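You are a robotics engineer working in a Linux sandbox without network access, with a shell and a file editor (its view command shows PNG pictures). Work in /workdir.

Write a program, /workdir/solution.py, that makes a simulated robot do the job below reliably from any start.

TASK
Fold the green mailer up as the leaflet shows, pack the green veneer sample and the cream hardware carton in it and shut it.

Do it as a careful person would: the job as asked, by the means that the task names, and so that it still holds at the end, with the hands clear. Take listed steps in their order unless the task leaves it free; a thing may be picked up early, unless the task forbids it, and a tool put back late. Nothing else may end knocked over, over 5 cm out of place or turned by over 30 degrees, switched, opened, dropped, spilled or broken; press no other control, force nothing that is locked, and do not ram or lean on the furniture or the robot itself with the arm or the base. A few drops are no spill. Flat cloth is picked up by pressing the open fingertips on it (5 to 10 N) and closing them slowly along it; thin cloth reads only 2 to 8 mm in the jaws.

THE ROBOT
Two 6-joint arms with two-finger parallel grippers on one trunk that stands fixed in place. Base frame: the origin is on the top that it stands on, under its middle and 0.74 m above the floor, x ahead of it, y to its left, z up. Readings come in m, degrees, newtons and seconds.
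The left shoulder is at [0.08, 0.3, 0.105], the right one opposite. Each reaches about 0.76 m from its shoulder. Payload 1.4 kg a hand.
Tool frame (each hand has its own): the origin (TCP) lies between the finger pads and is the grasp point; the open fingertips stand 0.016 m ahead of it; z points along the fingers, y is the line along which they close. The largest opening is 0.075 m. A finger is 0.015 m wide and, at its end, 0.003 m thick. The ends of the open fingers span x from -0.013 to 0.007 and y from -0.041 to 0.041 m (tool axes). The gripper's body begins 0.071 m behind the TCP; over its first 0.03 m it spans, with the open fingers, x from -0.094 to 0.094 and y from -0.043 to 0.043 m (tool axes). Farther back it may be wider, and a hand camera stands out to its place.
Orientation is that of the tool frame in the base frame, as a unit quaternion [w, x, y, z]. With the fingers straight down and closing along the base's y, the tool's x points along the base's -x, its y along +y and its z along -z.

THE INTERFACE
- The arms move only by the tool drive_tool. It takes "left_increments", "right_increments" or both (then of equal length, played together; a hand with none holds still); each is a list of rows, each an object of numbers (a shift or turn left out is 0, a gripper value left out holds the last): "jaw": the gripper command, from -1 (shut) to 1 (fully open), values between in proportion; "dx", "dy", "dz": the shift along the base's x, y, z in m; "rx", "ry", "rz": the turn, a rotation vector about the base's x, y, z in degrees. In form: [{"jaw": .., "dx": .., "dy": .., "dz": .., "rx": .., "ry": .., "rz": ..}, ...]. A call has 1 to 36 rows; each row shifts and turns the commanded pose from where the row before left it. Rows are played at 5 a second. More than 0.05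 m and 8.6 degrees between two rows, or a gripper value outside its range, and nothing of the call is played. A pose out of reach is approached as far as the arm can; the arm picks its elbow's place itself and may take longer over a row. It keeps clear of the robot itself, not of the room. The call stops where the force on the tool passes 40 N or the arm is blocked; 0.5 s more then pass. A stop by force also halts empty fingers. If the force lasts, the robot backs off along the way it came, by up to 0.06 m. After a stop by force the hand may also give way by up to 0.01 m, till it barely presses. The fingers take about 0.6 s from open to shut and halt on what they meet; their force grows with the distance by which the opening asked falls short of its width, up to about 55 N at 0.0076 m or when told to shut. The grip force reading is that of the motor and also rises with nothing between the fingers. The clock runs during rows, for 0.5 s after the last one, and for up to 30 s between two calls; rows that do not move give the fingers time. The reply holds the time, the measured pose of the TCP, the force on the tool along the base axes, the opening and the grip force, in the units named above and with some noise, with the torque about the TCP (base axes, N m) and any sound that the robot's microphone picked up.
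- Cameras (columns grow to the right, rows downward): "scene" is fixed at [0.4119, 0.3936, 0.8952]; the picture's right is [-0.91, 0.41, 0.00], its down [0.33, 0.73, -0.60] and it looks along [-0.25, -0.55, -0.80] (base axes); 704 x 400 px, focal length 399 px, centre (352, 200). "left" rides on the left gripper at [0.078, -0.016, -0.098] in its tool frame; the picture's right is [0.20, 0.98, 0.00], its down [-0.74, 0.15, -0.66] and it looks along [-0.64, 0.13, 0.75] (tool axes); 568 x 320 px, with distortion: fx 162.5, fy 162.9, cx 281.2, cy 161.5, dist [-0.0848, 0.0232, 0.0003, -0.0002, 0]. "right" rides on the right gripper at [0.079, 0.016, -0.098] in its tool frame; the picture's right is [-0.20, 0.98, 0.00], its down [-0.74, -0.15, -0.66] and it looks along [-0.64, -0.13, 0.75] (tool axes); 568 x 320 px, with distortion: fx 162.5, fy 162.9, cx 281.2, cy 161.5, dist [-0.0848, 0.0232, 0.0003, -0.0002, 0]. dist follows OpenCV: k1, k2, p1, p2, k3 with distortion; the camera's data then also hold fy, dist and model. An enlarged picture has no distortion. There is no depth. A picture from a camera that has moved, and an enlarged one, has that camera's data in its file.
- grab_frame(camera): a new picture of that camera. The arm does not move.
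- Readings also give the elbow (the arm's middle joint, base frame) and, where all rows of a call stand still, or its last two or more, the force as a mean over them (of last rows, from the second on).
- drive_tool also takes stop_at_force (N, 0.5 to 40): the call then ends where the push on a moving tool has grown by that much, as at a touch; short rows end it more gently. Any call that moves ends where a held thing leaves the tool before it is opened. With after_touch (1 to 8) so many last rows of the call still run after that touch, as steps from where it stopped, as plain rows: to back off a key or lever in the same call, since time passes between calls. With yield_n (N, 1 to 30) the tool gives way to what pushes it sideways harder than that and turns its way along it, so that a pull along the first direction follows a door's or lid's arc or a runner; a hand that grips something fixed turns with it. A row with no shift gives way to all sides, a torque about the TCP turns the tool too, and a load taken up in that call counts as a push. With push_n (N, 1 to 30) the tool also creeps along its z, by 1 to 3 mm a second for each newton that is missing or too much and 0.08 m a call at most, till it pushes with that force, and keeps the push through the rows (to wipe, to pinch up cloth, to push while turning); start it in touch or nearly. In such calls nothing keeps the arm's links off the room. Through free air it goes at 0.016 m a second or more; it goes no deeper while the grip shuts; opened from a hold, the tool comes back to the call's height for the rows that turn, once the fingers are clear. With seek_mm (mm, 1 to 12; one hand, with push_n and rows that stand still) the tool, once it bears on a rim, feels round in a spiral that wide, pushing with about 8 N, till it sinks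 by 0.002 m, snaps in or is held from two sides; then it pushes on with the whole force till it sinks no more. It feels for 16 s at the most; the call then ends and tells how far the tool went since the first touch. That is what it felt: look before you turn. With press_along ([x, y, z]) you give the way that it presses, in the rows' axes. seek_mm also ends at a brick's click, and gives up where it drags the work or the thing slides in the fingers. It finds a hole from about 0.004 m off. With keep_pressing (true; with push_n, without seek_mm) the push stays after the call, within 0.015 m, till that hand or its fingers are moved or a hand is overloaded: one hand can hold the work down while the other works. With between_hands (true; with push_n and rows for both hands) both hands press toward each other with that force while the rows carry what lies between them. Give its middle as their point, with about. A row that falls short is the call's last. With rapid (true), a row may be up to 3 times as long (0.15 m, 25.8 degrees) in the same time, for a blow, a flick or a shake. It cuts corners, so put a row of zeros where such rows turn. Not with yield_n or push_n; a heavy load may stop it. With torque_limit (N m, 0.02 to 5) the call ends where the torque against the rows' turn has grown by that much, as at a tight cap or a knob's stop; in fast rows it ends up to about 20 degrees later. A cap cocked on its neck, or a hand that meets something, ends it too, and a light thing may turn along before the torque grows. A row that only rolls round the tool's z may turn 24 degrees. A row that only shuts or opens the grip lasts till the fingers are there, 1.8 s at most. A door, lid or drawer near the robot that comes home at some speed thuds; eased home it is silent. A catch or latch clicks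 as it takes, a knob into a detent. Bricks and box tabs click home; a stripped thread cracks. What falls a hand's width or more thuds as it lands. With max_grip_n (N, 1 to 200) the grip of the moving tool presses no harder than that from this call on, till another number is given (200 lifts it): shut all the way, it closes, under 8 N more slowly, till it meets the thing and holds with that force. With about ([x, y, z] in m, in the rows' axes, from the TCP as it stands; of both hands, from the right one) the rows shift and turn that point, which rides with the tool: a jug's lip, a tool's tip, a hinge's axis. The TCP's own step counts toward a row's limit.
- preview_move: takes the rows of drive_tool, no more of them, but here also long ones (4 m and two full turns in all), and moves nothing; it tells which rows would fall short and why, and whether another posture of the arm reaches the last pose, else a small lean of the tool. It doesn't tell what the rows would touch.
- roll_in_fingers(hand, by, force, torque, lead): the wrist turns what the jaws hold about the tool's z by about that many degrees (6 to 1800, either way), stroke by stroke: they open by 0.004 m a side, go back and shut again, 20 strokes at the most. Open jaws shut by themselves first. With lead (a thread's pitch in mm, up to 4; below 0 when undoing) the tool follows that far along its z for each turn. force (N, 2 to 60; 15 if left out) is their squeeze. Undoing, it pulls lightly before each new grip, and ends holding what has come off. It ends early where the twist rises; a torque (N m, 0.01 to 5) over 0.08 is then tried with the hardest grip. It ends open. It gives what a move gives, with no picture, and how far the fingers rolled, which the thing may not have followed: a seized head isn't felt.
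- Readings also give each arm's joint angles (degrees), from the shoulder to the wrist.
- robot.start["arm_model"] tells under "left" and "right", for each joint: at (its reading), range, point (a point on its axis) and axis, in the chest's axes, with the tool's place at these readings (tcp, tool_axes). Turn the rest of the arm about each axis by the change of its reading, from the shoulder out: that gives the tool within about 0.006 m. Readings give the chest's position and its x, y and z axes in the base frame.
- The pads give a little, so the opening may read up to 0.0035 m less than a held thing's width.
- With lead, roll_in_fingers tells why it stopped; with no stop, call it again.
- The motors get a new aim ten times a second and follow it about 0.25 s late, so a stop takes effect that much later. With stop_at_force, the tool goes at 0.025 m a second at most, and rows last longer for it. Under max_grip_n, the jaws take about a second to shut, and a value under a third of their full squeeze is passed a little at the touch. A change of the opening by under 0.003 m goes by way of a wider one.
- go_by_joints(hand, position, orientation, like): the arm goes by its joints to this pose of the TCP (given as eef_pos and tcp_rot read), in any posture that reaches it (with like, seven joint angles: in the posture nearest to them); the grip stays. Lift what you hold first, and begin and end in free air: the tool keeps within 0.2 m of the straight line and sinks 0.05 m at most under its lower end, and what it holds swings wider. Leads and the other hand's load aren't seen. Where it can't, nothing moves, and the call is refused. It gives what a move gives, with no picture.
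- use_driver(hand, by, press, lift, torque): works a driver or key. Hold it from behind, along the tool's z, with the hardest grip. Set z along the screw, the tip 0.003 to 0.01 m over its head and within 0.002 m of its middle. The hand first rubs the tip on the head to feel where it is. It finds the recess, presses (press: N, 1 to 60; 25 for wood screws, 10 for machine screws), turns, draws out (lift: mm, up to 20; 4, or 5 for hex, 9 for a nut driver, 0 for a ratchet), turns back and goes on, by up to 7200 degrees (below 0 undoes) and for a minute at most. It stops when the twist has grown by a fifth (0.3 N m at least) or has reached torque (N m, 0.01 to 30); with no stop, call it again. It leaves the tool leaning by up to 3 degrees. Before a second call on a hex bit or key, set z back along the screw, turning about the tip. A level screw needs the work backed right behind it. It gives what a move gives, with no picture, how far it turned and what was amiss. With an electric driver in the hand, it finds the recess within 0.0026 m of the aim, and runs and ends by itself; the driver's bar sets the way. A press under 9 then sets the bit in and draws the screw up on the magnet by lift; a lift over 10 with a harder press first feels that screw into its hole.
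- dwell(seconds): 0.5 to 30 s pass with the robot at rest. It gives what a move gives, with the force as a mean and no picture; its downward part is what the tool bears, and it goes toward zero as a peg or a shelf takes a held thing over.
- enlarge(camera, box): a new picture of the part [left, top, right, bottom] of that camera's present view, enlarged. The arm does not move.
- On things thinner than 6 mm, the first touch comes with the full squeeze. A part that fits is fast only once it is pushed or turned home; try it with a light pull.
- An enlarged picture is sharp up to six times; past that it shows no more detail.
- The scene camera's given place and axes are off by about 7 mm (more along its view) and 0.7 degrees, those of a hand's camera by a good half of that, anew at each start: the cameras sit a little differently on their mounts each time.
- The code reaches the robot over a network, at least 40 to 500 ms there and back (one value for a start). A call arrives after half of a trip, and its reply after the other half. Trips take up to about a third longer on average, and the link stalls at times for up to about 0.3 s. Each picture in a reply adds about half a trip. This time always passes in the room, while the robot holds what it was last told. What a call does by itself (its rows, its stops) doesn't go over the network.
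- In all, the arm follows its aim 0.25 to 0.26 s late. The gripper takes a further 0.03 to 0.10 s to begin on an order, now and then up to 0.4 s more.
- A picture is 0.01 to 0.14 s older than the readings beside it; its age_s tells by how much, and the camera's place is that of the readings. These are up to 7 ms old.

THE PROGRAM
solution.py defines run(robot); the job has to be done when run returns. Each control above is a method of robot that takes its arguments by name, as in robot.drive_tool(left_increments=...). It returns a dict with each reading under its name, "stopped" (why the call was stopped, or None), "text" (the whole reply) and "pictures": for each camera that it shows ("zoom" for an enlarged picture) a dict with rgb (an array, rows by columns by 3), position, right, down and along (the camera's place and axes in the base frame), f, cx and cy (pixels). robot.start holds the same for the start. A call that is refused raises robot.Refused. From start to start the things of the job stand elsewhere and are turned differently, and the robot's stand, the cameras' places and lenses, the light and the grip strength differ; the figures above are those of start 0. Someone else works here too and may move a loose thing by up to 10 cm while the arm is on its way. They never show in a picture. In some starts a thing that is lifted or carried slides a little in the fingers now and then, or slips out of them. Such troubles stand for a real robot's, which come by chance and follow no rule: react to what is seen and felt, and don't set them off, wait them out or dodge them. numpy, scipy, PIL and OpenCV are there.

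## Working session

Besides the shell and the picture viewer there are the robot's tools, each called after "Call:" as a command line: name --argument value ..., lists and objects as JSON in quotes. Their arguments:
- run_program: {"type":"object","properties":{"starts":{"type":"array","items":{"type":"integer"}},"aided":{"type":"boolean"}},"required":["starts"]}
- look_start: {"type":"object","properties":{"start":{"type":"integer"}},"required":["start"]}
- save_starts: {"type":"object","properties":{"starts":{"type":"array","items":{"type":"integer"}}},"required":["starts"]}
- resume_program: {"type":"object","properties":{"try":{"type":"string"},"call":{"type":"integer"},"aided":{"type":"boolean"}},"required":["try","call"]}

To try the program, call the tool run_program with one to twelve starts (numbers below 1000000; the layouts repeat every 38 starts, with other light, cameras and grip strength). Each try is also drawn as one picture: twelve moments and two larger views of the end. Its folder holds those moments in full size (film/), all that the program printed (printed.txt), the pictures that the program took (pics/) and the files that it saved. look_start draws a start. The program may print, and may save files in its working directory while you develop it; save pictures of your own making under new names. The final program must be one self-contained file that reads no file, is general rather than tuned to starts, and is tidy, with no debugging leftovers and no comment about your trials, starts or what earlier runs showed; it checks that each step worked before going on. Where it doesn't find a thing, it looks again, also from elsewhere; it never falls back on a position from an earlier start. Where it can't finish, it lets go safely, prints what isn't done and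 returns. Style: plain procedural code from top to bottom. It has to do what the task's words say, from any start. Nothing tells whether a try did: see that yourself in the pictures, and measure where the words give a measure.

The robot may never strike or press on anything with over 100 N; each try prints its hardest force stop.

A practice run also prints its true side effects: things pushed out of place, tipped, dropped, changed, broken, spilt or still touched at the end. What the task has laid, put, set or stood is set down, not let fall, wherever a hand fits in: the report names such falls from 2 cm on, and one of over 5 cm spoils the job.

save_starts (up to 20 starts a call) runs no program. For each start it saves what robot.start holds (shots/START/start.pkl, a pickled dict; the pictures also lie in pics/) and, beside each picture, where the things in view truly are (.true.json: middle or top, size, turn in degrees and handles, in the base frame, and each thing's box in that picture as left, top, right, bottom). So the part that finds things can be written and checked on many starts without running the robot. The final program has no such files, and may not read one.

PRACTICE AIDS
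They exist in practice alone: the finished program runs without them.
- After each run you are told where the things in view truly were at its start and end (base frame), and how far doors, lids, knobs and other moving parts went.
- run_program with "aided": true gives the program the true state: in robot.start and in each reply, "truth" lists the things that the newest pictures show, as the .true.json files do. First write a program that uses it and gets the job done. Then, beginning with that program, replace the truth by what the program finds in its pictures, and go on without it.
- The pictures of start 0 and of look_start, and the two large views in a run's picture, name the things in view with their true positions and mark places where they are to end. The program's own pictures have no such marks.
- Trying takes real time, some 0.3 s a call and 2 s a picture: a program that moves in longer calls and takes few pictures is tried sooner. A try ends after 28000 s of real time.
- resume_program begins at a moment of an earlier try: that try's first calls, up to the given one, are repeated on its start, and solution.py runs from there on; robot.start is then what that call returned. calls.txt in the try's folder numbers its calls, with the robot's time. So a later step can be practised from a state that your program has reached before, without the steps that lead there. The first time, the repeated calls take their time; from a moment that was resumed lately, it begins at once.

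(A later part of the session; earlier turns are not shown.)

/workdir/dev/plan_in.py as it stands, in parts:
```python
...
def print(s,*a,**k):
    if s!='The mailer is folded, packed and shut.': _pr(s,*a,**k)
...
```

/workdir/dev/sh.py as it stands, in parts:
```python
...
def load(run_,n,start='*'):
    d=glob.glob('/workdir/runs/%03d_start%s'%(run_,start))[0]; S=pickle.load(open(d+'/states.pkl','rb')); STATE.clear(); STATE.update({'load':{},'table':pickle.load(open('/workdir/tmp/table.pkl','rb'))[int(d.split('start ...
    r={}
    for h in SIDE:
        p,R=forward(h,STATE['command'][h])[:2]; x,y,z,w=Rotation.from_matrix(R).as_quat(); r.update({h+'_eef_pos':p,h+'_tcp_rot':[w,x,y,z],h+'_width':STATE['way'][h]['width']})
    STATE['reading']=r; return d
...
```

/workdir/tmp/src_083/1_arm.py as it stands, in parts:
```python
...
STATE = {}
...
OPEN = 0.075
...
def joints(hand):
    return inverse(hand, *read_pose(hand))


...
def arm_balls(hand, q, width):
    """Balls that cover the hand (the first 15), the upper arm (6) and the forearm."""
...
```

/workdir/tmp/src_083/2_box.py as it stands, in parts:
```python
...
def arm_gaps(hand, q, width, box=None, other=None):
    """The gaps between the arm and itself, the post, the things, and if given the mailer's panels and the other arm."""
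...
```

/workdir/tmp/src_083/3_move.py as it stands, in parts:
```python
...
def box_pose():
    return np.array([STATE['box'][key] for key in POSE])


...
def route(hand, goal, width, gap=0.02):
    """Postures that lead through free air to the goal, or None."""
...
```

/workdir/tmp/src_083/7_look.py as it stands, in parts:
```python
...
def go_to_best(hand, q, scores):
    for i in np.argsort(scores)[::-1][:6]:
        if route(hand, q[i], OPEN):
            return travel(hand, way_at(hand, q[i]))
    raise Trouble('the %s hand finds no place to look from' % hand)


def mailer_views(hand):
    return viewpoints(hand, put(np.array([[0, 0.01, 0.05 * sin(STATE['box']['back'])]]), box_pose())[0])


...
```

```bash
cd /workdir; cat src/7_look*
```

```text
# ---------------------------------------------------------------- looking

def choose_rest(hand):
    """A posture with the hand high and out of the way."""
    q = lattice((-40, -25, -60, -85, 0), (-30, -15, -50, 0), [105], [75], [90], [0])
    STATE['rest'][hand] = q[np.minimum(arm_room(hand, q, OPEN), 0.035).argmax()]


def rest(hand):
    if abs(STATE['command'][hand] - STATE['rest'][hand]).max() > 3:
        travel(hand, way_at(hand, STATE['rest'][hand]))


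def viewpoints(hand, target, farthest=0.45, steepest=60):
    """Some postures in free air from which the hand's camera sees the target past the fingers."""
    distance, heading, tilt, roll, aside = STATE['chance'].uniform([farthest / 2 + 0.01, 0, 0, 0, -30], [farthest, 360, steepest, 360, 30], (6000, 5)).T
    sight = rot(Z, heading) @ rot(Y, tilt) @ rot(Z, roll) @ tool_axes(-Z, X)
    R = sight @ rot(X, aside) @ rot(Y, 14)
    q = true_inverse(hand, target - distance[:, None] * sight[:, :, 2] - R @ STATE['mount'][hand][0], R)
    q = q[joint_room(q) > 8][:600]
    return q[arm_room(hand, q, OPEN, STATE['box'], arm_balls(OTHER[hand], joints(OTHER[hand]), OPEN)) > 0.025][:80]


def imagined(hand, q):
    """The hand's camera as it would be in the posture."""
    balls = np.vstack([POST, arm_balls(hand, q, OPEN), arm_balls(OTHER[hand], joints(OTHER[hand]), OPEN)])
    return hand_camera(dict(STATE['camera'][hand], q=q, robot=balls))


def insight(cam, free):
    """How much a picture from the camera would tell about the free values."""
    frames = panel_frames(STATE['box'])
    outline = outline_in_view(frames, cam)
    J = np.hstack(edge_motion(frames, cam, list(free), *outline)) * np.r_[list(free.values()), cam['sigma']] / slack(cam, outline[1])[:, None]
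    return -np.log(np.diag(np.linalg.inv(0.05 * J.T @ J + np.eye(J.shape[1])))[:len(free)] + 0.002).sum()


def go_to_best(hand, q, scores):
    for i in np.argsort(scores)[::-1][:6]:
        if route(hand, q[i], OPEN):
            return travel(hand, way_at(hand, q[i]))
    raise Trouble('the %s hand finds no place to look from' % hand)


def mailer_views(hand):
    return viewpoints(hand, put(np.array([[0, 0.01, 0.05 * sin(STATE['box']['back'])]]), box_pose())[0])


def close_up():
    """The scene camera's enlarged picture of the mailer, in a list that is empty where it is out of view."""
    cam = dict(STATE['camera']['scene'], p=STATE['scene'][0], R=STATE['scene'][1])
    uv, size = project(cam, rim_points(panel_frames(STATE['box']))), cam['rgb'].shape[1::-1]
    low, high = np.clip([uv.min(0) - 22, uv.max(0) + 22], 0, size).astype(int).tolist()
    if min(np.subtract(high, low)) < 30:
        return []
    return [view_of('scene', STATE['robot'].enlarge(camera='scene', box=low + high)['pictures']['zoom'])]


def measure(cams, unsure=()):
    """Fit the mailer to the pictures; the unsure panels may stand at any angle. Gives how well the pictures agree."""
    free = dict({name: 8 if name in unsure else 2 for name in NAMES[1:] if abs(STATE['box'][name]) > 3 or name in unsure + ('lid',)},
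                x=0.006, y=0.006, yaw=2.5)
    before, best = STATE['box'], -1
    for names, far in ((unsure, False), (unsure + POSE, False), (unsure + POSE, True), (tuple(free), False)):
        box, fitted, _ = fit_box(match_green(before, cams, names, far), cams, free, (10, 6, 4, 3, 3))
        if agreement(fitted) > best:
            STATE['box'], best = box, agreement(fitted)
        if best > 0.7 and names != unsure:
            break
    return best


def look(*unsure, hand=None):
    """Measure the mailer with a free hand's camera; where the picture does not agree, look again from elsewhere."""
    hand = OTHER[STATE['hold'][0]] if STATE['hold'] else hand or nearer_hand(box_pose())
    free, cams, before = dict(dict.fromkeys(unsure, 15), x=0.006, y=0.006, yaw=2.5), [], STATE['box']
    for enough in (0.68, 0.62, 0.5):
        q = mailer_views(hand)
        away = abs(q - STATE['command'][hand]).max(1, initial=0)
        merits = [insight(imagined(hand, posture), free) for posture in q] + np.minimum(away, 90) / (15 if cams else -60)
        with suppress(Trouble):
            go_to_best(hand, q, merits)
        cams = [snap(hand)] + cams + close_up() * (not cams)
        STATE['box'] = before
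        share = measure(cams, unsure)
        if share > enough:
            return
        if share < 0.4:
            STATE['box'] = before
    raise Trouble('the mailer does not look as expected')


def mailer_moved(hand):
    """Take a quick look from where the hand is: has somebody moved the mailer?"""
    before, pose = STATE['box'], box_pose()
    share = measure([snap(hand)] + close_up())
    moved = share > 0.5 and (abs(wrapped(box_pose() - pose)) > [0.012, 0.012, 6]).any()
    STATE['box'] = lying_at(box_pose() if moved else pose, before)
    if share < 0.3:
        raise Trouble('the mailer is not where it was')
    return moved


def nearer_hand(place):
    return 'left' if place[1] > 0 else 'right'


def fit_sighting(cam):
    """The mailer, the camera and its doubt, fitted to a picture from a wrist that may be several degrees off; or None."""
    for pitch, lean in ((0, 0), (6, 0), (-6, 0), (0, 5), (0, -5), (6, 5), (6, -5), (-6, 5), (-6, -5)):
        trial = hand_camera(dict(cam, q=cam['q'] + [0, 0, 0, pitch, lean, 0], sigma=[0.01] * 3 + [4] * 3))
        box = match_green(STATE['box'], [trial], POSE)
        box, (fitted,), doubt = fit_box(box, [trial], dict(front=4 if box['front'] > 3 else 0.1, back=0.1))
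        if agreement([fitted]) > 0.6:
            return box, fitted, doubt[2:, 2:]
    return None


def calibrate(hand, count):
    """Look at the mailer from several postures, to find it and the arm's errors."""
    enough = len(STATE['sightings']) + count
    for _ in range(count + 4):
        used = [cam['q'] for cam, *_ in STATE['sightings'] if cam['name'] == hand]
        q = mailer_views(hand)
        sight = np.array([len(outline_in_view(panel_frames(STATE['box']), imagined(hand, posture))[0]) for posture in q])
        novelty = np.min([np.linalg.norm((q - old) * [1, 1, 1, 1, 1, 0.5], axis=1) for old in used + [joints(hand)]], 0)
        go_to_best(hand, q, sight * novelty ** bool(used))
        cam = snap(hand)
        sighting = fit_sighting(cam)
        if sighting:
            box, fitted, doubt = sighting
            R, t = panel_frames(box)['base']
            STATE['sightings'].append((cam, len(STATE['places']) - 1, (fitted['p'] - t) @ R, R.T @ fitted['R'], doubt))
            STATE['places'] = list(solve_errors(STATE['sightings'], STATE['places']))
            STATE['box'] = lying_at(STATE['places'][-1], box)
        if len(STATE['sightings']) == enough:
            return
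    raise Trouble('the %s hand does not see the mailer well' % hand)


def find_mailer():
    """Find the blank and the leaflet, then set the arms' and the scene camera's errors right."""
    STATE['camera'] = {name: view_of(name, picture) for name, picture in STATE['robot'].start['pictures'].items()}
    blanks, leaflets = [], []
    for turn in range(2):
        cam = snap('scene') if turn else STATE['camera']['scene']
        blanks.append(find_blank(cam))
        seen, score = max(blanks, key=lambda found: found[1])
        leaflets.append(find_leaflet(cam, seen))
        STATE.update(box=lying_at(seen, FLAT), leaflet=max(leaflets, key=lambda found: found[1])[0], places=[seen])
        STATE['table'] = find_table([cam, STATE['camera']['scene']])
        for hand in SIDE:
            choose_rest(hand)
            rest(hand)
    if score < 0.25:
        raise Trouble('the mailer is not in view')
    close = close_up()
    for hand in (nearer_hand(seen), OTHER[nearer_hand(seen)]):
        calibrate(hand, 5)
        rest(hand)
    R, t = panel_frames(match_green(lying_at(seen, FLAT), close, POSE))['base']
    turn = rot(Z, STATE['box']['yaw']) @ R.T
    p = box_pose() * [1, 1, 0] + turn @ (cam['p'] - t)
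    fitted = fit_box(STATE['box'], [dict(close[0], p=p, R=turn @ cam['R'], pivot=p, sigma=[0.007] * 3 + [0.7] * 3)], {})[1][0]
    STATE['scene'] = fitted['p'], fitted['R']
    cams = [dict(view, p=fitted['p'], R=fitted['R']) for view in (cam, STATE['camera']['scene'])]
    STATE['leaflet'] = max((find_leaflet(view, box_pose()) for view in cams), key=lambda found: found[1])[0]
    STATE['table'] = find_table(cams + [hand_camera(view) for view, *_ in STATE['sightings']])


def in_sight(cam, points):
    """Which points on the table the camera sees well."""
    uv, ray = project(cam, points), points - cam['p']
    sharp = cam['fx'] * -ray[:, 2] / (ray * ray).sum(1) > 220
    within = (ray @ cam['R'][:, 2] > 0.05) & (uv > 12).all(1) & (uv < np.subtract(cam['rgb'].shape[1::-1], 12)).all(1)
    return sharp & within & ~hidden_by(cam['robot'], cam['p'], points) & (panel_hits(panel_frames(STATE['box']), cam['p'], points) > 1).all(0)


def well_in_sight(cam, points):
    """Which points the camera sees along with what lies round them."""
    around = points[:, None] + 0.035 * np.array([0 * X, X, Y, -X, -Y])
    return in_sight(cam, around.reshape(-1, 3)).reshape(-1, 5).all(1)


def locate(name, hand=None):
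    """Look for the item, first where it was last seen, till two pictures agree on where it lies."""
    release()
    spots = lattice(np.arange(-0.3, 0.8, 0.02), np.arange(-0.9, 0.9, 0.02), [0.016])
    reach = np.min([np.linalg.norm(spots - foot_of(arm), axis=1) for arm in SIDE], 0)
    spots = spots[(on_table(spots) > -0.05) & (leaflet_distance(spots) > 0.01) & (reach < 0.76) & (reach > 0.08)
                  & (card_distance(panel_frames(STATE['box']), spots) > 0.015)]
    for other in set(STATE['items']) - {name}:
        spots = spots[np.linalg.norm(spots[:, :2] - STATE['items'][other][:2], axis=1) > 0.06]
    unseen = spots[(on_table(spots) > 0) & (seen_from('leaflet', spots)[1] < 0.05)]
    guess = STATE['items'].get(name, STATE['last seen'].get(name))
    near = box_pose() + rot(Z, STATE['leaflet'][2]) @ [0.38 if name == 'hardware carton' else -0.38, 0.06, 0] if guess is None else guess
    for _ in range(20):
        if guess is None and not len(unseen):
            break
        target = unseen[np.linalg.norm(unseen[:, :2] - near[:2], axis=1).argmin()] if guess is None else guess * [1, 1, 0]
        eye = hand if hand and guess is not None else nearer_hand(target)
        q = viewpoints(eye, target) if guess is None else viewpoints(eye, target, 0.33, 55)
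        if guess is None:
            wanted = unseen[np.argsort(np.linalg.norm(unseen - target, axis=1))[:300:2]]
            unseen = unseen[np.linalg.norm(unseen - target, axis=1) > 0.03]
        else:
            wanted = put(lattice(np.linspace(-0.06, 0.06, 7), np.linspace(-0.03, 0.03, 5), [0.016]), guess)
        try:
            go_to_best(eye, q, [well_in_sight(imagined(eye, posture), wanted).sum() for posture in q])
        except Trouble:
            guess = None
            continue
        cam = snap(eye)
        unseen = unseen[~well_in_sight(cam, unseen)]
        found = find_item(cam, name, spots[in_sight(cam, spots)])
        if found is not None and guess is not None and np.hypot(*(found - guess)[:2]) < 0.012 and abs(sin(found[2] - guess[2])) < 0.15:
            STATE['items'][name] = STATE['last seen'][name] = np.r_[found[:2], found[2] + 180 * round((guess[2] - found[2]) / 180)]
            return
        guess = found
    raise Trouble('the %s is not to be found' % name)


def lies_in_mailer(name, hand, top):
    """Look into the mailer: does it show the veneer's pattern or the carton's cream at that height?"""
    points = put(lattice(np.linspace(-0.035, 0.035, 24), np.linspace(-0.015, 0.015, 8), [top]), box_pose())
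    q = viewpoints(hand, points.mean(0), 0.36, 50)
    go_to_best(hand, q, [in_sight(imagined(hand, posture), points).sum() - abs(posture - joints(hand)).max() / 7 for posture in q])
    cam = snap(hand)
    red, green, blue = np.moveaxis(np.log(cam['rgb'] + 15), -1, 0)
    if name == 'veneer sample':
        like = abs(cv2.GaussianBlur(green, (0, 0), 1) - cv2.GaussianBlur(green, (0, 0), 3)) > 0.02
    else:
        like = (green - red < 0.06) & (red - blue > 0.035)
    seen = sample(like.astype(np.float32), project(cam, points[None]))[0, in_sight(cam, points)]
    return seen.sum() > 0.35 * len(seen)
```

```bash
cd /workdir; cat src/3_move.py; ./lt 83 16 0-18
```

```text
# ---------------------------------------------------------------- moving

def tool_axes(along, camera_side):
    """The tool's axes from the way its fingers point and the side that its camera is on."""
    z = unit(np.asarray(along, float))
    x = unit(camera_side - z * (z @ camera_side))
    return np.column_stack([x, np.cross(z, x), z])


def leaning(to_u, to_v, camera):
    """The axes of a tool that points down, its camera at that heading, with its body leant over."""
    return turn_of([-to_v, to_u, 0]) @ tool_axes(-Z, rot(Z, camera)[:, 0])


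def step(point, R, width, finger=0, force=(0, 0, 0), pace=0.03):
    """A waypoint with the fingertips' middle, or the tip of finger 1 or -1, at the point, pressing with the force."""
    at = TIP + finger * width / 2 * Y
    return dict(p=np.asarray(point, float) - R @ at, R=R, width=width, at=at, force=np.asarray(force, float), pace=pace)


def backed_off(way, distance, direction=None):
    """The waypoint drawn back along the fingers, or moved in the given direction, without its force."""
    direction = -way['R'][:, 2] if direction is None else direction
    return dict(way, p=way['p'] + distance * direction, force=np.zeros(3))


def placed(ways, R, t):
    return [dict(way, p=t + R @ way['p'], R=R @ way['R'], force=R @ way['force']) for way in ways]


def box_pose():
    return np.array([STATE['box'][key] for key in POSE])


def at_pose(ways, pose):
    return placed(ways, rot(Z, pose[2]), np.array([*pose[:2], 0]))


def on_box(ways):
    return at_pose(ways, box_pose())


def mirrored(ways, side):
    """The waypoints for the mailer's + side, turned into those for the given side."""
    M = np.array([side, 1, 1.])
    return [dict(way, p=way['p'] * M, R=M[:, None] * way['R'] * [1, side, 1], at=way['at'] * [1, side, 1],
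                 force=way['force'] * M) for way in ways]


def between(a, b, share):
    way = {key: a[key] + (b[key] - a[key]) * share for key in ('p', 'width', 'at', 'force', 'pace')}
    return dict(way, R=turn_of(turn_between(a['R'], b['R']) * share) @ a['R'])


def pressing(hand, q, at, force):
    """The joint commands that make the force: the soft joints are aimed past their places."""
    p, R, places, axes = true_forward(hand, q)
    return q + (MOTOR_GIVE + LINK_GIVE) * joint_torques(places, axes, p + (R @ at[..., None])[..., 0], force)


def postures(hand, ways):
    p, R, at, force = (np.array([way[key] for way in ways]) for key in ('p', 'R', 'at', 'force'))
    return pressing(hand, true_inverse(hand, p, R), at, force)


def way_at(hand, q, width=OPEN):
    p, R = true_forward(hand, q)[:2]
    return step(p + R @ TIP, R, width)


def lag(hand):
    """How far the fingertips have stayed behind their waypoint."""
    p, R = true_forward(hand, joints(hand))[:2]
    return np.linalg.norm(p - STATE['way'][hand]['p'] + (R - STATE['way'][hand]['R']) @ TIP)


def take_pose(hand):
    """Take the pose where the hand stands as the one last commanded."""
    STATE['command'][hand] = joints(hand)
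    STATE['way'][hand] = way_at(hand, joints(hand), opening(hand))


def settle(hand):
    """Command the hand's pose outright, so that the next shifts start from a known pose."""
    p, R = forward(hand, STATE['command'][hand])[:2]
    x, y, z, w = Rotation.from_matrix(R).as_quat()
    with suppress(STATE['robot'].Refused):
        STATE['reading'] = STATE['robot'].go_by_joints(hand=hand, position=p.tolist(), orientation=[w, x, y, z],
                                                       like=np.insert(STATE['command'][hand], 2, 0).tolist())


def stand_still():
    STATE['grips'] = {}
    for hand in SIDE:
        take_pose(hand)
        settle(hand)


def rows_for(hand, q, widths):
    p, R = forward(hand, np.vstack([STATE['command'][hand], q]))[:2]
    numbers = np.c_[np.diff(p, axis=0), turn_between(R[:-1], R[1:]), np.clip(np.array(widths) / OPEN * 2 - 1, -1, 1)]
    return [dict(zip(('dx', 'dy', 'dz', 'rx', 'ry', 'rz', 'jaw'), row)) for row in numbers.tolist()]


def in_short_rows(tracks):
    """The tracks, with more postures put in where a step is too long for one row."""
    whole = {hand: np.c_[np.vstack([STATE['command'][hand], q]), np.r_[widths[0], widths]] for hand, (q, widths) in tracks.items()}
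    parts = 1
    for hand, track in whole.items():
        p, R = forward(hand, track[:, :6])[:2]
        size = np.maximum(np.linalg.norm(np.diff(p, axis=0), axis=1) / 0.049, np.linalg.norm(turn_between(R[:-1], R[1:]), axis=1) / 8.4)
        parts = np.maximum(parts, np.where(size < 1, 1, size + 1.2).astype(int))
    fine = {hand: np.vstack([np.linspace(a, b, n + 1)[1:] for a, b, n in zip(track, track[1:], parts)]) for hand, track in whole.items()}
    return {hand: (track[:, :6], track[:, 6]) for hand, track in fine.items()}


def play(tracks, **options):
    """Send each hand's postures and openings, one a row. The move goes on if card gives way in the jaws or a free arm only lags."""
    for hand, (q, widths) in tracks.items():
        if joint_room(q[-1]) < 0 or joint_room(q).min() < min(0, joint_room(STATE['command'][hand])) - 0.5:
            raise Trouble('the %s arm cannot reach a pose' % hand)
    tracks = in_short_rows(tracks)
    done, count = 0, len(tracks[hand][0])
    while done < count:
        rows = {hand + '_increments': rows_for(hand, q[done:done + 36], widths[done:done + 36]) for hand, (q, widths) in tracks.items()}
        reply = STATE['reading'] = STATE['robot'].drive_tool(**rows, **options)
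        STATE['clicks'] += reply['text'].count('click')
        unloaded = max(np.linalg.norm(reply[hand + '_contact_force']) for hand in tracks) < 10 and 'something' not in reply['text']
        gave_way = re.search(r'row (\d+).*(held thing left%s)' % ('|blocked' * bool(unloaded)), reply['stopped'] or '')
        slipped = any(opening(hand) < least for hand, least in STATE['grips'].items())
        if slipped or reply['stopped'] and not gave_way or 'out of reach' in reply['text']:
            stand_still()
            raise Trouble('the load has slipped out of the jaws' if slipped else 'a move was cut short')
        done = min(count, done + (int(gave_way[1]) if gave_way else 36))
        for hand, (q, widths) in tracks.items():
            STATE['command'][hand] = q[done - 1]
        if gave_way:
            for hand in SIDE:
                settle(hand)


def move_hands(paths, rest=0, **options):
    """Take the hands through their waypoints together, on straight lines."""
    fine = {hand: [STATE['way'][hand]] for hand in paths}
    for goals in zip(*paths.values()):
        legs = [(hand, fine[hand][-1], goal) for hand, goal in zip(paths, goals)]
        count = max(max(np.linalg.norm(b['p'] - a['p']), np.linalg.norm(turn_between(a['R'], b['R'])) / 250,
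                        abs(b['width'] - a['width'])) / b['pace'] + np.linalg.norm(b['force'] - a['force']) / 5
                    for _, a, b in legs)
        for hand, a, b in legs:
            fine[hand] += [between(a, b, share) for share in np.linspace(0, 1, int(count + 0.99) + 1)[1:-1]] + [b]
    fine = {hand: ways[1:] + ways[-1:] * rest for hand, ways in fine.items()}
    play({hand: (postures(hand, ways), [way['width'] for way in ways]) for hand, ways in fine.items()}, **options)
    for hand, ways in fine.items():
        STATE['way'][hand] = ways[-1]


def move(hand, ways, rest=0, **options):
    move_hands({hand: ways}, rest, **options)


def route(hand, goal, width, gap=0.02):
    """Postures that lead through free air to the goal, or None."""
    start, other = STATE['command'][hand], arm_balls(OTHER[hand], joints(OTHER[hand]), OPEN)

    def gaps(q):
        return arm_gaps(hand, q, opening(hand) if hand in STATE['load'] else width, STATE['box'], other)
    first, last = np.minimum(gaps(np.array([start, goal])) - 0.002, gap)

    def free(q):
        away = [abs(q - end).max(-1, keepdims=True) * 0.0006 for end in (start, goal)]
        return (gaps(q) > np.minimum(gap, np.minimum(first + away[0], last + away[1]))).all((0, -1))
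    if free(np.linspace(start, goal, 50)):
        return [start, goal]
    rng = np.random.default_rng(0)
    for spread in (10, 15, 20, 25, 30, 40, 50):
        ends = np.linspace(start, goal, 9)[rng.integers(0, 4, (150, 2)) + [0, 5]]
        bends = np.clip(ends + spread * (rng.normal(size=(150, 1, 6)) + 0.5 * rng.normal(size=ends.shape)),
                        JOINT_LOW + 4, JOINT_HIGH - 4)
        tries = np.concatenate([0 * bends[:, :1] + start, bends, 0 * bends[:, :1] + goal], 1)
        for count in (2, 7):
            tries = tries[free(np.linspace(tries[:, :-1], tries[:, 1:], count)).all(1)]
        for corners in tries[np.argsort(abs(np.diff(tries, axis=1)).max(2).sum(1))]:
            if free(np.linspace(corners[:-1], corners[1:], 40)).all():
                return list(corners)
    return None


def travel(hand, way):
    """Go through free air to the waypoint."""
    goal = postures(hand, [way])[0]
    corners = route(hand, goal, way['width']) or route(hand, goal, way['width'], 0.007)
    if corners is None:
        raise Trouble('the %s arm finds no free way' % hand)
    q = np.vstack([np.linspace(a, b, 100) for a, b in zip(corners, corners[1:])])
    p, R = forward(hand, q)[:2]
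    effort = np.max([np.linalg.norm(np.diff(p, axis=0), axis=1) / 0.04, abs(np.diff(q, axis=0)).max(1) / 9,
                     np.linalg.norm(turn_between(R[:-1], R[1:]), axis=1) / 8], 0)
    effort = np.r_[0, np.cumsum(effort)]
    marks = np.linspace(0, effort[-1], int(effort[-1]) + 2)[1:]
    q = np.column_stack([np.interp(marks, effort, column) for column in q.T])
    play({hand: (q, np.where(marks < marks[-1] / 3, min(way['width'], STATE['way'][hand]['width']), way['width']))})
    STATE['way'][hand] = way


def visit(hand, ways, **options):
    travel(hand, ways[0])
    move(hand, ways[1:], **options)


def let_go(hand):
    """Open the fingers a little and draw them back."""
    take_pose(hand)
    way = dict(STATE['way'][hand], width=min(OPEN, opening(hand) + 0.02))
    for distance in (0.07, 0.04, 0.02, 0):
        away = backed_off(way, distance, unit(Z - 2 * way['R'][:, 2]))
        if joint_room(postures(hand, [away])[0]) > 0:
            return move(hand, [way, way, away])


TROUBLE#12 the right hand finds no place to look from calibrate>go_to_best; state; END#18 t33 real52 F0 B-0 L-0 T-0 o+-0 t+0 i+0 fe+-0 be+0 w+0 o--0 t-0 i-0 fe--0 be-0 w-0; cpu4 go_by 6:6 drive 6:27 grab_ 4:7 enlar 2:3
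```

```bash
cd /workdir; cat > tmp/q.py <<'E'
exec(open('/workdir/dev/sh.py').read())
d=load(83,12,16)
print(box_pose(),STATE['leaflet'],len(STATE['sightings']),STATE['rest'],STATE['command'])
for k in range(3):
    q=mailer_views('right'); print(len(q),[bool(route('right',x,OPEN)) for x in q[:6]])
print(arm_gaps('right',STATE['command']['right'][None],OPEN,STATE['box'],arm_balls('left',joints('left'),OPEN)))
E
python3 tmp/q.py; sed -n 100,186p src/1_arm.py; ls runs/083_start16 runs/083_start16/film; cat runs/083_start16/calls.txt
```

```text
    pitch = np.arctan2(M[..., 0, 2], M[..., 2, 2])
    lean = np.arcsin(np.clip(-M[..., 1, 2], -1, 1))
    roll = np.arctan2(M[..., 1, 0], M[..., 1, 1])
    r = np.hypot(w[..., 0], w[..., 1]) - 0.02 + 0.074 * np.sin(pitch)
    z = w[..., 2] + 0.074 * np.cos(pitch)
    upper, fore = 0.264, np.hypot(0.245, 0.06)
    c = (r * r + z * z - upper ** 2 - fore ** 2) / (2 * upper * fore)
    bend = np.arccos(np.clip(c, -1, 1))
    shoulder = np.arctan2(r, z) - np.arctan2(fore * np.sin(bend), upper + fore * np.cos(bend))
    elbow = bend + np.arctan2(0.06, 0.245)
    return np.degrees(np.stack([-s * swing, shoulder, elbow - np.maximum(c - 1, 0),
                                pitch - shoulder - elbow + np.pi, np.pi / 2 + s * lean, s * roll], -1))


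def joint_room(q):
    return np.minimum(q - JOINT_LOW, JOINT_HIGH - q).min(-1)


def joint_torques(places, axes, point, force):
    return (np.cross(point[..., None, :] - places, force[..., None, :]) * axes).sum(-1)


def sag(hand, q):
    """How far the arm's weight bends each joint beyond its reading."""
    p, R, places, axes = forward(hand, q)
    loads = ((1.4, places[..., 1:3, :].mean(-2)), (1.0, places[..., 2:4, :].mean(-2)),
             (0.45, places[..., 4, :] + 0.04 * SIDE[hand] * axes[..., 4, :]),
             (0.4, p + R @ [-0.044, 0, -0.16]), (0.7, p + R @ [-0.035, 0, -0.09]))
    return LINK_GIVE * sum(joint_torques(places, axes, middle, -9.8 * mass * Z) * (np.arange(6) <= link + 1)
                           for link, (mass, middle) in enumerate(loads))


def true_forward(hand, q):
    """Like forward, from the joints' readings to where the arm really is."""
    error, foot = STATE['error'][hand], foot_of(hand)
    tilt, shift = turn_of([*error[15:], 0]), foot + error[12:15]
    p, R, places, axes = forward(hand, q + error[:6] + sag(hand, q))
    return (p - foot) @ tilt.T + shift, tilt @ R, (places - foot) @ tilt.T + shift, axes @ tilt.T


def true_inverse(hand, p, R):
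    error, foot = STATE['error'][hand], foot_of(hand)
    tilt = turn_of([*error[15:], 0])
    q = inverse(hand, (p - foot - error[12:15]) @ tilt + foot, tilt.T @ R) - error[:6]
    return q - sag(hand, q)


def read_pose(hand):
    w, *xyz = STATE['reading'][hand + '_tcp_rot']
    return np.array(STATE['reading'][hand + '_eef_pos'], float), Rotation.from_quat([*xyz, w]).as_matrix()


def joints(hand):
    return inverse(hand, *read_pose(hand))


def opening(hand):
    return STATE['reading'][hand + '_width']


def with_radii(middles, radii):
    return np.concatenate([middles, np.broadcast_to(np.array(radii)[:, None], middles.shape[:-1] + (1,))], -1)


def tool_balls(hand, p, R, width):
    """Balls (x, y, z, radius) that cover the two fingers (4 each), the gripper's body and its camera."""
    w, s = width / 2 + 0.003, SIDE[hand]
    finger = np.array([[-0.002, w, 0.009, 0.007], [-0.011, w, -0.010, 0.018],
                       [-0.02, w, -0.04, 0.027], [-0.068, w, -0.05, 0.027]])
    tool = np.vstack([finger, finger * [1, -1, 1, 1],
                      [[-0.025, 0, -0.085, 0.048], [-0.06, 0, -0.085, 0.048], [-0.044, 0, -0.13, 0.04],
                       [-0.044, 0, -0.166, 0.045], [0.015, 0, -0.13, 0.02], [0.05, -0.01 * s, -0.122, 0.02],
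                       [0.083, -0.016 * s, -0.106, 0.024]]])
    return with_radii(p[..., None, :] + tool[:, :3] @ np.swapaxes(R, -1, -2), tool[:, 3])


def arm_balls(hand, q, width):
    """Balls that cover the hand (the first 15), the upper arm (6) and the forearm."""
    p, R, places, axes = true_forward(hand, q)
    shoulder, elbow, wrist, knuckle = (places[..., j, :] for j in (1, 2, 3, 4))
    bend = elbow + 0.057 * (wrist - elbow) + 0.231 * np.cross(wrist - elbow, axes[..., 2, :])
    links = [shoulder + (elbow - shoulder) * t for t in np.linspace(0, 1, 6)]
    links += [bend + (wrist - bend) * t for t in np.linspace(0.2, 1, 5)] + [knuckle + 0.065 * SIDE[hand] * axes[..., 4, :]]
    radii = [0.065] + [0.045] * 4 + [0.058] + [0.045] * 5 + [0.048]
    return np.concatenate([tool_balls(hand, p, R, width), with_radii(np.stack(links, -2), radii)], -2)


runs/083_start16:
calls.txt
film
film.png
log.txt
pics
pics.pkl
printed.txt
solution.py
states.pkl
t12.png

runs/083_start16/film:
00_0s.png
01_7s.png
02_7s.png
03_7s.png
04_7s.png
05_15s.png
06_15s.png
07_22s.png
08_22s.png
09_33s.png
10_33s.png
11_33s.png
1 0.8 s go_by_joints
2 1.7 s go_by_joints
3 4.5 s drive_tool
4 6.8 s drive_tool
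5 7.0 s grab_frame
6 7.7 s enlarge
7 11.3 s drive_tool
8 11.4 s grab_frame
9 15.2 s drive_tool
10 15.4 s grab_frame
11 21.8 s drive_tool
12 21.9 s grab_frame
13 22.3 s enlarge
14 23.4 s go_by_joints
15 24.3 s go_by_joints
16 25.2 s go_by_joints
17 26.1 s go_by_joints
18 32.6 s drive_toolTraceback (most recent call last):
  File "/workdir/tmp/q.py", line 3, in <module>
    print(box_pose(),STATE['leaflet'],len(STATE['sightings']),STATE['rest'],STATE['command'])
                                          ~~~~~^^^^^^^^^^^^^
KeyError: 'sightings'
```

```bash
cd /workdir; cat dev/real.py; cat dev/stop.py; cat > tmp/q.py <<'E'
exec(open('/workdir/dev/sh.py').read())
for n in (7,9,11,12):
    d=load(83,n,16); print(n,box_pose(),STATE['error']['right'])
print(box_pose(),STATE['leaflet'],STATE['rest'],STATE['command'])
for k in range(3):
    q=mailer_views('right'); print(len(q),[bool(route('right',x,OPEN)) for x in q[:6]])
print(arm_gaps('right',STATE['command']['right'][None],OPEN,STATE['box'],arm_balls('left',joints('left'),OPEN)))
E
python3 tmp/q.py; grep -n "def arm_gaps" -A32 src/*.py
```

```text
# ---- development overlay
import pickle,traceback,time
from PIL import Image
np.set_printoptions(precision=3,suppress=True,linewidth=170)
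DBG=dict(tt={},T={},pics=[],n=0,states={},off=np.zeros(3),old=dict(FLAT),v=0,cpu=time.time())
def log(*a):
    if 'f' not in DBG: DBG['f']=open('log.txt','w')
    print(*a,file=DBG['f']); DBG['f'].flush()
TN={'front':'front wall','back':'back wall','lid':'lid','tuck':'tuck flap'}
for t_,s_ in (('+','right'),('-','left')): TN.update({'outer'+t_:s_+' outer wall','top'+t_:s_+' wall top','inner'+t_:s_+' inner wall','front ear'+t_:s_+' front ear','back ear'+t_:s_+' back ear','wing'+t_:s_+' lid wing'})
IN={'veneer sample':'green veneer sample','hardware carton':'cream hardware carton'}
SH=lambda n:''.join(w[0] for w in n.split())+n[-1] if n[-1] in '+-' else n[0].upper()
def tbox(T=None):
    T=T or DBG['T']; m=T['green mailer']
    return dict(FLAT,x=m['centre'][0],y=m['centre'][1],yaw=m['yaw'],**{n:T['green mailer '+t]['now'] for n,t in TN.items() if 'green mailer '+t in T})
def mine(pose):
    "true pose -> the program's frame"
    o=DBG['off']; return rot(Z,o[2])@(np.array(pose)*[1,1,0])+o+pose[2]*Z
def tpose(n='green mailer'): m=DBG['T'][n]; return np.r_[m['centre'][:2],m['yaw']]
def tstate():
    if 'green mailer' not in DBG['T']: return ''
    b=tbox(); old=DBG['old']; ch=[n for n in NAMES[1:] if abs(b[n]-old[n])>2.4]; old.update({n:b[n] for n in ch}); t=DBG['T']['green mailer']['tilt']
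    return ('tilt%d '%t if t>1 else '')+' '.join('%s=%.0f'%(SH(n),b[n]) for n in ch)
def est():
    if 'green mailer' not in DBG['T']: return 'M%.0f,%.0f,%.0f '%tuple(wrapped(box_pose())*[100,100,1])+' '.join('%s%.0f'%(SH(n),STATE['box'][n]) for n in NAMES[1:] if abs(STATE['box'][n]-DBG['old'][n])>5)+(DBG['old'].update(STATE['box']) or '')
    b=tbox(); e=wrapped(box_pose()-mine(tpose()))
    return 'M%.0f,%.0f,%.0f '%tuple(tpose()*[100,100,1])+('STALE ' if DBG.get('stale') else '')+'e%.0f,%.0f,%.0f '%tuple(np.round(e*[1000,1000,1])+0)+tstate()+''.join(' ~%s%.0f'%(SH(n),STATE['box'][n]) for n in NAMES[1:] if abs(STATE['box'][n]-b[n])>(4 if n in DBG.get('uns',()) else 12))
def pause(s): STATE['reading']=STATE['robot'].dwell(seconds=s)
def keep(): DBG['states'][DBG['n']]=pickle.dumps(({k:v for k,v in STATE.items() if k not in('robot','reading','camera','sightings')},DBG['off'],DBG['old']))
class Spy:
    def __init__(s,r): s.r=r; s.start=r.start; s.Refused=r.Refused; s.upd(r.start)
    def upd(s,r):
        L=r.get('truth') or []
        for x in L: DBG['T'][x['name']]=x
        if L: DBG['stale']='green mailer' not in [x['name'] for x in L] and (DBG.get('stale') or not r.get('pictures'))
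    def __getattr__(s,n):
        def f(**k):
            keep(); t0=time.time(); r=getattr(s.r,n)(**k); DBG['tt'][n[:5]]=DBG['tt'].get(n[:5],0)+np.array([1,time.time()-t0]); s.upd(r); DBG['n']+=1
            ex=[l for l in r.get('text','').split('\n') if l and not re.match('time|left_|right_|chest|left joints|right joints|stops so far',l)]
            if ex and n in('drive_tool','dwell'): log('  !',DBG['n'],re.sub(r'\(the readings are.*one|; the commanded pose.*one|, approached as far as the arm can: row \d+','',' | '.join(ex))[:230])
            for c,p in (r.get('pictures') or {}).items(): DBG['pics'].append((DBG['n'],k.get('camera'),p,{a:b for a,b in STATE['reading'].items() if a not in('pictures','truth')},dict(DBG['T']),[f.name for f in traceback.extract_stack()][-6:]))
            return r
        return f
def say(tag,h=None):
    s=''
    if h:
        w=STATE['way'][h]; p,R=true_forward(h,joints(h))[:2]; B=rot(Z,STATE['box']['yaw']); r=STATE['reading']
        s='%s%sF%sw%.0f'%(h[0],np.round(1000*(p+R@w['at']-w['p']-w['R']@w['at'])@B).astype(int),np.round(np.array(r[h+'_contact_force'])@B).astype(int),1000*opening(h))
    log('  .%d'%DBG['n'],tag,s,tstate())
def shot(name,cam=None): Image.fromarray((snap(cam) if cam else close_up()[0])['rgb'].astype(np.uint8)).save(name+'.png')
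def wrap(name,before=None,after=None):
    old=globals()[name]
    def f(*a,**k):
        if before: before(*a,**k)
        try: r=old(*a,**k)
        except Trouble as e:
            if not hasattr(e,'seen'): e.seen=1; log('TROUBLE#%d'%DBG['n'],str(e)[:60],'>'.join(f.name for f in traceback.extract_tb(e.__traceback__) if f.name!='f'))
            raise
        if after: after(r,*a,**k)
        return r
    f.__name__=name; globals()[name]=f
def _cal(r,h,n):
    if 'green mailer' in DBG['T']:
        t=tpose(); d=wrapped(box_pose()-t)[2]; DBG['off']=np.r_[(box_pose()-rot(Z,d)@t)[:2],d]
    log(' cal#%d'%DBG['n'],h[0],len(STATE['sightings']),'off',np.round(DBG['off']*[1000,1000,1],1))
wrap('calibrate',after=_cal)
wrap('measure',after=lambda r,c,u=():(DBG.update(uns=u),log(' l#%d'%DBG['n'],c[0]['name'][0],'%.2f'%r,est())))
for n_ in 'raise_front_wall raise_back_wall overfold_back_wall fold_ear raise_flap roll_first_wall roll_second_wall seat_wall fold_wing lay_lid shut_lid put_in'.split(): wrap(n_,lambda n,*a,k=n_:log('>#%d'%DBG['n'],k,n if n[-1] in'+-' else ''))
wrap('best_place',after=lambda r,*a,**k:log(' plan %s%.0f(%.0f,%.0f,%.0f)'%(r[0][0][0],r[3],*wrapped(r[2])*[100,100,1]),*r[1][1:]))
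wrap('drag',lambda s,a,g:log(' drag%d(%.0f,%.0f)'%(1000*s[0][2],*100*(g-a)[:2])))
wrap('look'); wrap('do_job'); wrap('put_aside'); wrap('lies_in_mailer',after=lambda r,*a:log(' in',r))
wrap('locate',after=lambda r,n,h=None:log(' loc#%d'%DBG['n'],n[0],np.round(STATE['items'][n]*[100,100,1]),*(['e',np.round(wrapped(2*(STATE['items'][n]-mine(tpose(IN[n]))))*[500,500,.5])] if IN[n] in DBG['T'] else [])))
wrap('move_item',after=lambda r,n,h,*a:log(' moved#%d'%DBG['n'],n[0],h[0]))
def _mv(r,paths,*a,**k):
    f=[f for f in traceback.extract_stack() if f.name not in('f','_mv','move_hands','move','visit','hold_wall')][-1]
    say(f.name[:2]+str(f.lineno)[-3:],list(paths)[0])
wrap('move_hands',after=_mv)
_run=run
def run(robot):
    try:
        if 'RES' in globals():
            s,DBG['off'],DBG['old']=pickle.loads(RES); STATE.update(s,robot=Spy(robot),reading=robot.start,sightings=[]); DBG['n']=RES_N
            if type(robot).__name__=='Mock':
                for h in SIDE: robot.P[h]=forward(h,STATE['command'][h])[:2]
            pause(0.5); STATE['camera']={n:snap(n) for n in('scene','left','right')}; main()
        else: _run(Spy(robot))
    except SystemExit: pass
    except Exception: log('\n'.join(l[:140] for l in traceback.format_exc().split('\n') if not re.match(r'\s*[~^]',l))[-260:])
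    finally:
        log('END#%d t%.0f real%.0f'%(DBG['n'],STATE['reading']['time'],time.time()-DBG['cpu']),*([' '.join('%s%.0f'%(SH(n),tbox()[n]) for n in NAMES[1:])] if 'green mailer' in DBG['T'] else []))
        log('cpu%.0f'%time.process_time(),*['%s %d:%d'%(k,*v) for k,v in DBG['tt'].items()]); keep(); pickle.dump(DBG['pics'],open('pics.pkl','wb')); pickle.dump(DBG['states'],open('states.pkl','wb'))
_fh=free_hands
def free_hands():
    try: shot('t%d'%DBG['n'])
    except IndexError: shot('t%d'%DBG['n'],'scene')
    log(' state',tstate()); DBG['tr']=DBG.get('tr',0)+1
    if DBG['tr']>=globals().get('MAXT',6): raise SystemExit
    _fh()
7 [  0.22   -0.139 101.   ] [ 0.  0.  0.  0.  0.  0.  0.  0.  0.  0.  0.  0.  0.  0.  0.  0. -1.]
9 [ 0.194 -0.141 99.391] [ 0.002  0.948  0.866  6.902 -2.709 -0.203 -0.001 -0.     0.001  0.028  0.166 -0.003  0.004  0.    -0.001 -0.136 -0.515]
11 [  0.189  -0.152 100.951] [-0.084  0.562  1.184  7.543 -2.311 -1.676  0.003 -0.003  0.003  0.248 -0.034  0.028  0.001  0.    -0.001  0.148 -0.168]
12 [  0.183  -0.147 101.239] [-0.008  0.047  2.107  7.393 -2.837 -1.595  0.003  0.004 -0.001  0.085  0.252 -0.083  0.001 -0.    -0.005 -0.375 -0.819]
[  0.183  -0.147 101.239] [-0.108 -0.116 96.3  ] {'left': array([-40, -30, 105,  75,  90,   0]), 'right': array([-40, -30, 105,  75,  90,   0])} {'left': array([-40.   , -30.   , 105.   ,  75.012,  90.   ,  -0.   ]), 'right': array([154.619, -46.2  , 137.973,  74.109, 133.51 , -54.487])}
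0 []
0 []
0 []
[[0.031 0.045 0.083 0.035 0.077 0.11  0.188 0.095 0.098 0.111 0.151 0.174 0.178 0.195 0.148 0.144 0.11  0.112 0.111 0.191 0.091 0.09  0.023 0.317]]
src/2_box.py:122:def arm_gaps(hand, q, width, box=None, other=None):
src/2_box.py-123-    """The gaps between the arm and itself, the post, the things, and if given the mailer's panels and the other arm."""
src/2_box.py-124-    balls = arm_balls(hand, q, width)
src/2_box.py-125-    c, r = balls[..., :3], balls[..., 3]
src/2_box.py-126-    ahead = ((c[..., 11, :] - foot_of(hand)) * rot(Z, -SIDE[hand] * q[..., 0])[..., 0]).sum(-1)
src/2_box.py-127-    gaps = [body_gap(hand, q), ahead - 0.04,
src/2_box.py-128-            ball_gap(np.delete(balls, 15, -2), np.vstack([POST, item_balls(), [*foot_of(OTHER[hand]), 0.1]])),
src/2_box.py-129-            (c[..., 2] - r)[..., 10:].min(-1), (leaflet_distance(c) - r).min(-1) - 0.008]
src/2_box.py-130-    if box is not None:
src/2_box.py-131-        frames = panel_frames(box)
src/2_box.py-132-        if hand in STATE['load']:
src/2_box.py-133-            p, R = true_forward(hand, q)[:2]
src/2_box.py-134-            balls = np.concatenate([balls, with_radii(p[..., None, :] + STATE['load'][hand] @ np.swapaxes(R, -1, -2), [0.022] * 8)], -2)
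src/2_box.py-135-            c, r = balls[..., :3], balls[..., 3]
src/2_box.py-136-        gaps += [np.delete(card_distance(frames, c, [name]) - r, 15, -1).min(-1) for name in NAMES]
src/2_box.py-137-        gaps.append((c[..., 2] - r).min(-1) - 0.012)
src/2_box.py-138-    if other is not None:
src/2_box.py-139-        gaps.append(ball_gap(balls, other) - 0.005)
src/2_box.py-140-    return np.stack(gaps, -1)
src/2_box.py-141-
src/2_box.py-142-
src/2_box.py-143-def arm_room(hand, q, width, box=None, other=None):
src/2_box.py-144-    return arm_gaps(hand, q, width, box, other).min(-1)
src/2_box.py-145-
src/2_box.py-146-
```

```bash
cd /workdir; ./ed <<'E'
sub('2',"gaps.append((c[..., 2] - r).min(-1) - 0.012)","gaps.append(np.delete(c[..., 2] - r, 15, -1).min(-1) - 0.012)")
sub('7',"""        go_to_best(hand, q, sight * novelty ** bool(used))
""","""        with suppress(Trouble):
            go_to_best(hand, q, sight * novelty ** bool(used))
""")
E
./lt 83 22 0-130
```

```text
cal#17 r 5 off [7.9 -1.3 -0.2]; cal#28 l 10 off [-4.3 -0.8 0.7]; loc#33 v [5 -54 69] e [0 -0 -1]; loc#37 h [19 8 3] e [2 1 -1]; plan l13(27,-10,-60) 1 100; .40 mo967 r[0 1 0]F[1 1 1]w52; .41 mo972 r[1 0 -2]F[0 0 -1]w52; .42 ca959 r[1 0 -1]F[1 -1 -1]w52; .44 mo977 r[-1 0 2]F[0 -1 0]w52; .45 mo987 r[2 -1 -1]F[1 0 0]w62; moved#45 v r; .47 mo967 r[-1 1 1]F[-1 0 0]w48; .48 mo972 r[-3 1 -6]F[1 0 -1]w48; .49 ca959 r[-2 1 -7]F[0 1 -2]w48; .51 mo977 r[-2 -2 2]F[0 0 -1]w48; .52 mo987 r[-1 -2 -2]F[0 1 -2]w63; moved#52 h r; >#52 raise_front_wall; drag3(4,12); .54 dr658 r[-2 2 -1]F[1 0 -1]w0; l#57 r 0.96 M26,-23,91 e0,-1,0; >#57 raise_front_wall; drag3(2,6); .59 dr658 r[0 1 -1]F[0 0 0]w0; l#62 r 0.93 M27,-20,92 e-1,-1,0; >#62 raise_front_wall; drag3(2,2); .64 dr658 r[-1 2 1]F[0 0 0]w0; l#67 r 0.91 M28,-19,92 e-1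,-1,0; >#67 raise_front_wall; .70 ra696 r[-2 2 1]F[0 2 -1]w75 F=20; l#73 r 0.93 M27,-19,93 e0,-1,0; >#73 raise_front_wall; .76 ra696 r[0 3 0]F[0 0 0]w74 F=45; l#79 r 0.93 M26,-19,93 e1,-1,0; >#79 raise_front_wall; .81 ra698 r[2 -2 1]F[3 0 14]w3 F=90; .82 ra699 r[0 1 -2]F[0 1 0]w40 F=63; l#85 r 0.90 M26,-19,93 e1,0,0; plan l13(27,-10,-60) 1 100; .88 ta588 l[1 0 3]F[0 0 -1]w2 F=68; .89 br608 l[-4 -1 4]F[-1 0 1]w2; l#92 r 0.87 M32,-16,-161 e-1,0,0; .93 re578 l[0 -1 -5]F[0 0 -1]w40 F=63; l#97 r 0.95 M32,-16,-161 e-1,-1,0; .99 ta588 r[0 1 1]F[0 0 0]w2 F=68; .101 br608 r[-11 14 8]F[-1 2 0]w2 tilt2 F=64; l#104 l 0.61 M30,-12,-67 e1,-1,1 tilt2; l#107 l 0.58 M30,-12,-67 e1,-1,1 tilt2; l#110 l 0.57 M30,-12,-66 e1,-1,0 tilt2; .112 br608 r[26 23 16]F[3 5 0]w2 tilt4 F=58 be-=2; l#115 l 0.37 M30,-12,-66 e3,0,0 tilt4; l#118 l 0.38 M30,-12,-66 e3,0,0 tilt4; l#121 l 0.38 M30,-12,-66 e3,0,0 tilt4; TROUBLE#121 the mailer does not look as expected look; state tilt4; .125 re578 r[0 0 -1]F[0 0 -1]w40 F=63; END#129 t339 real628 F63 B0 L-0 T0 o+0 t+-0 i+-0 fe+-0 be+1 w+0 o-1 t-1 i-1 fe--0 be-1 w-1; cpu61 go_by 6:8 drive 78:478 grab_ 29:44 enlar 16:24
```

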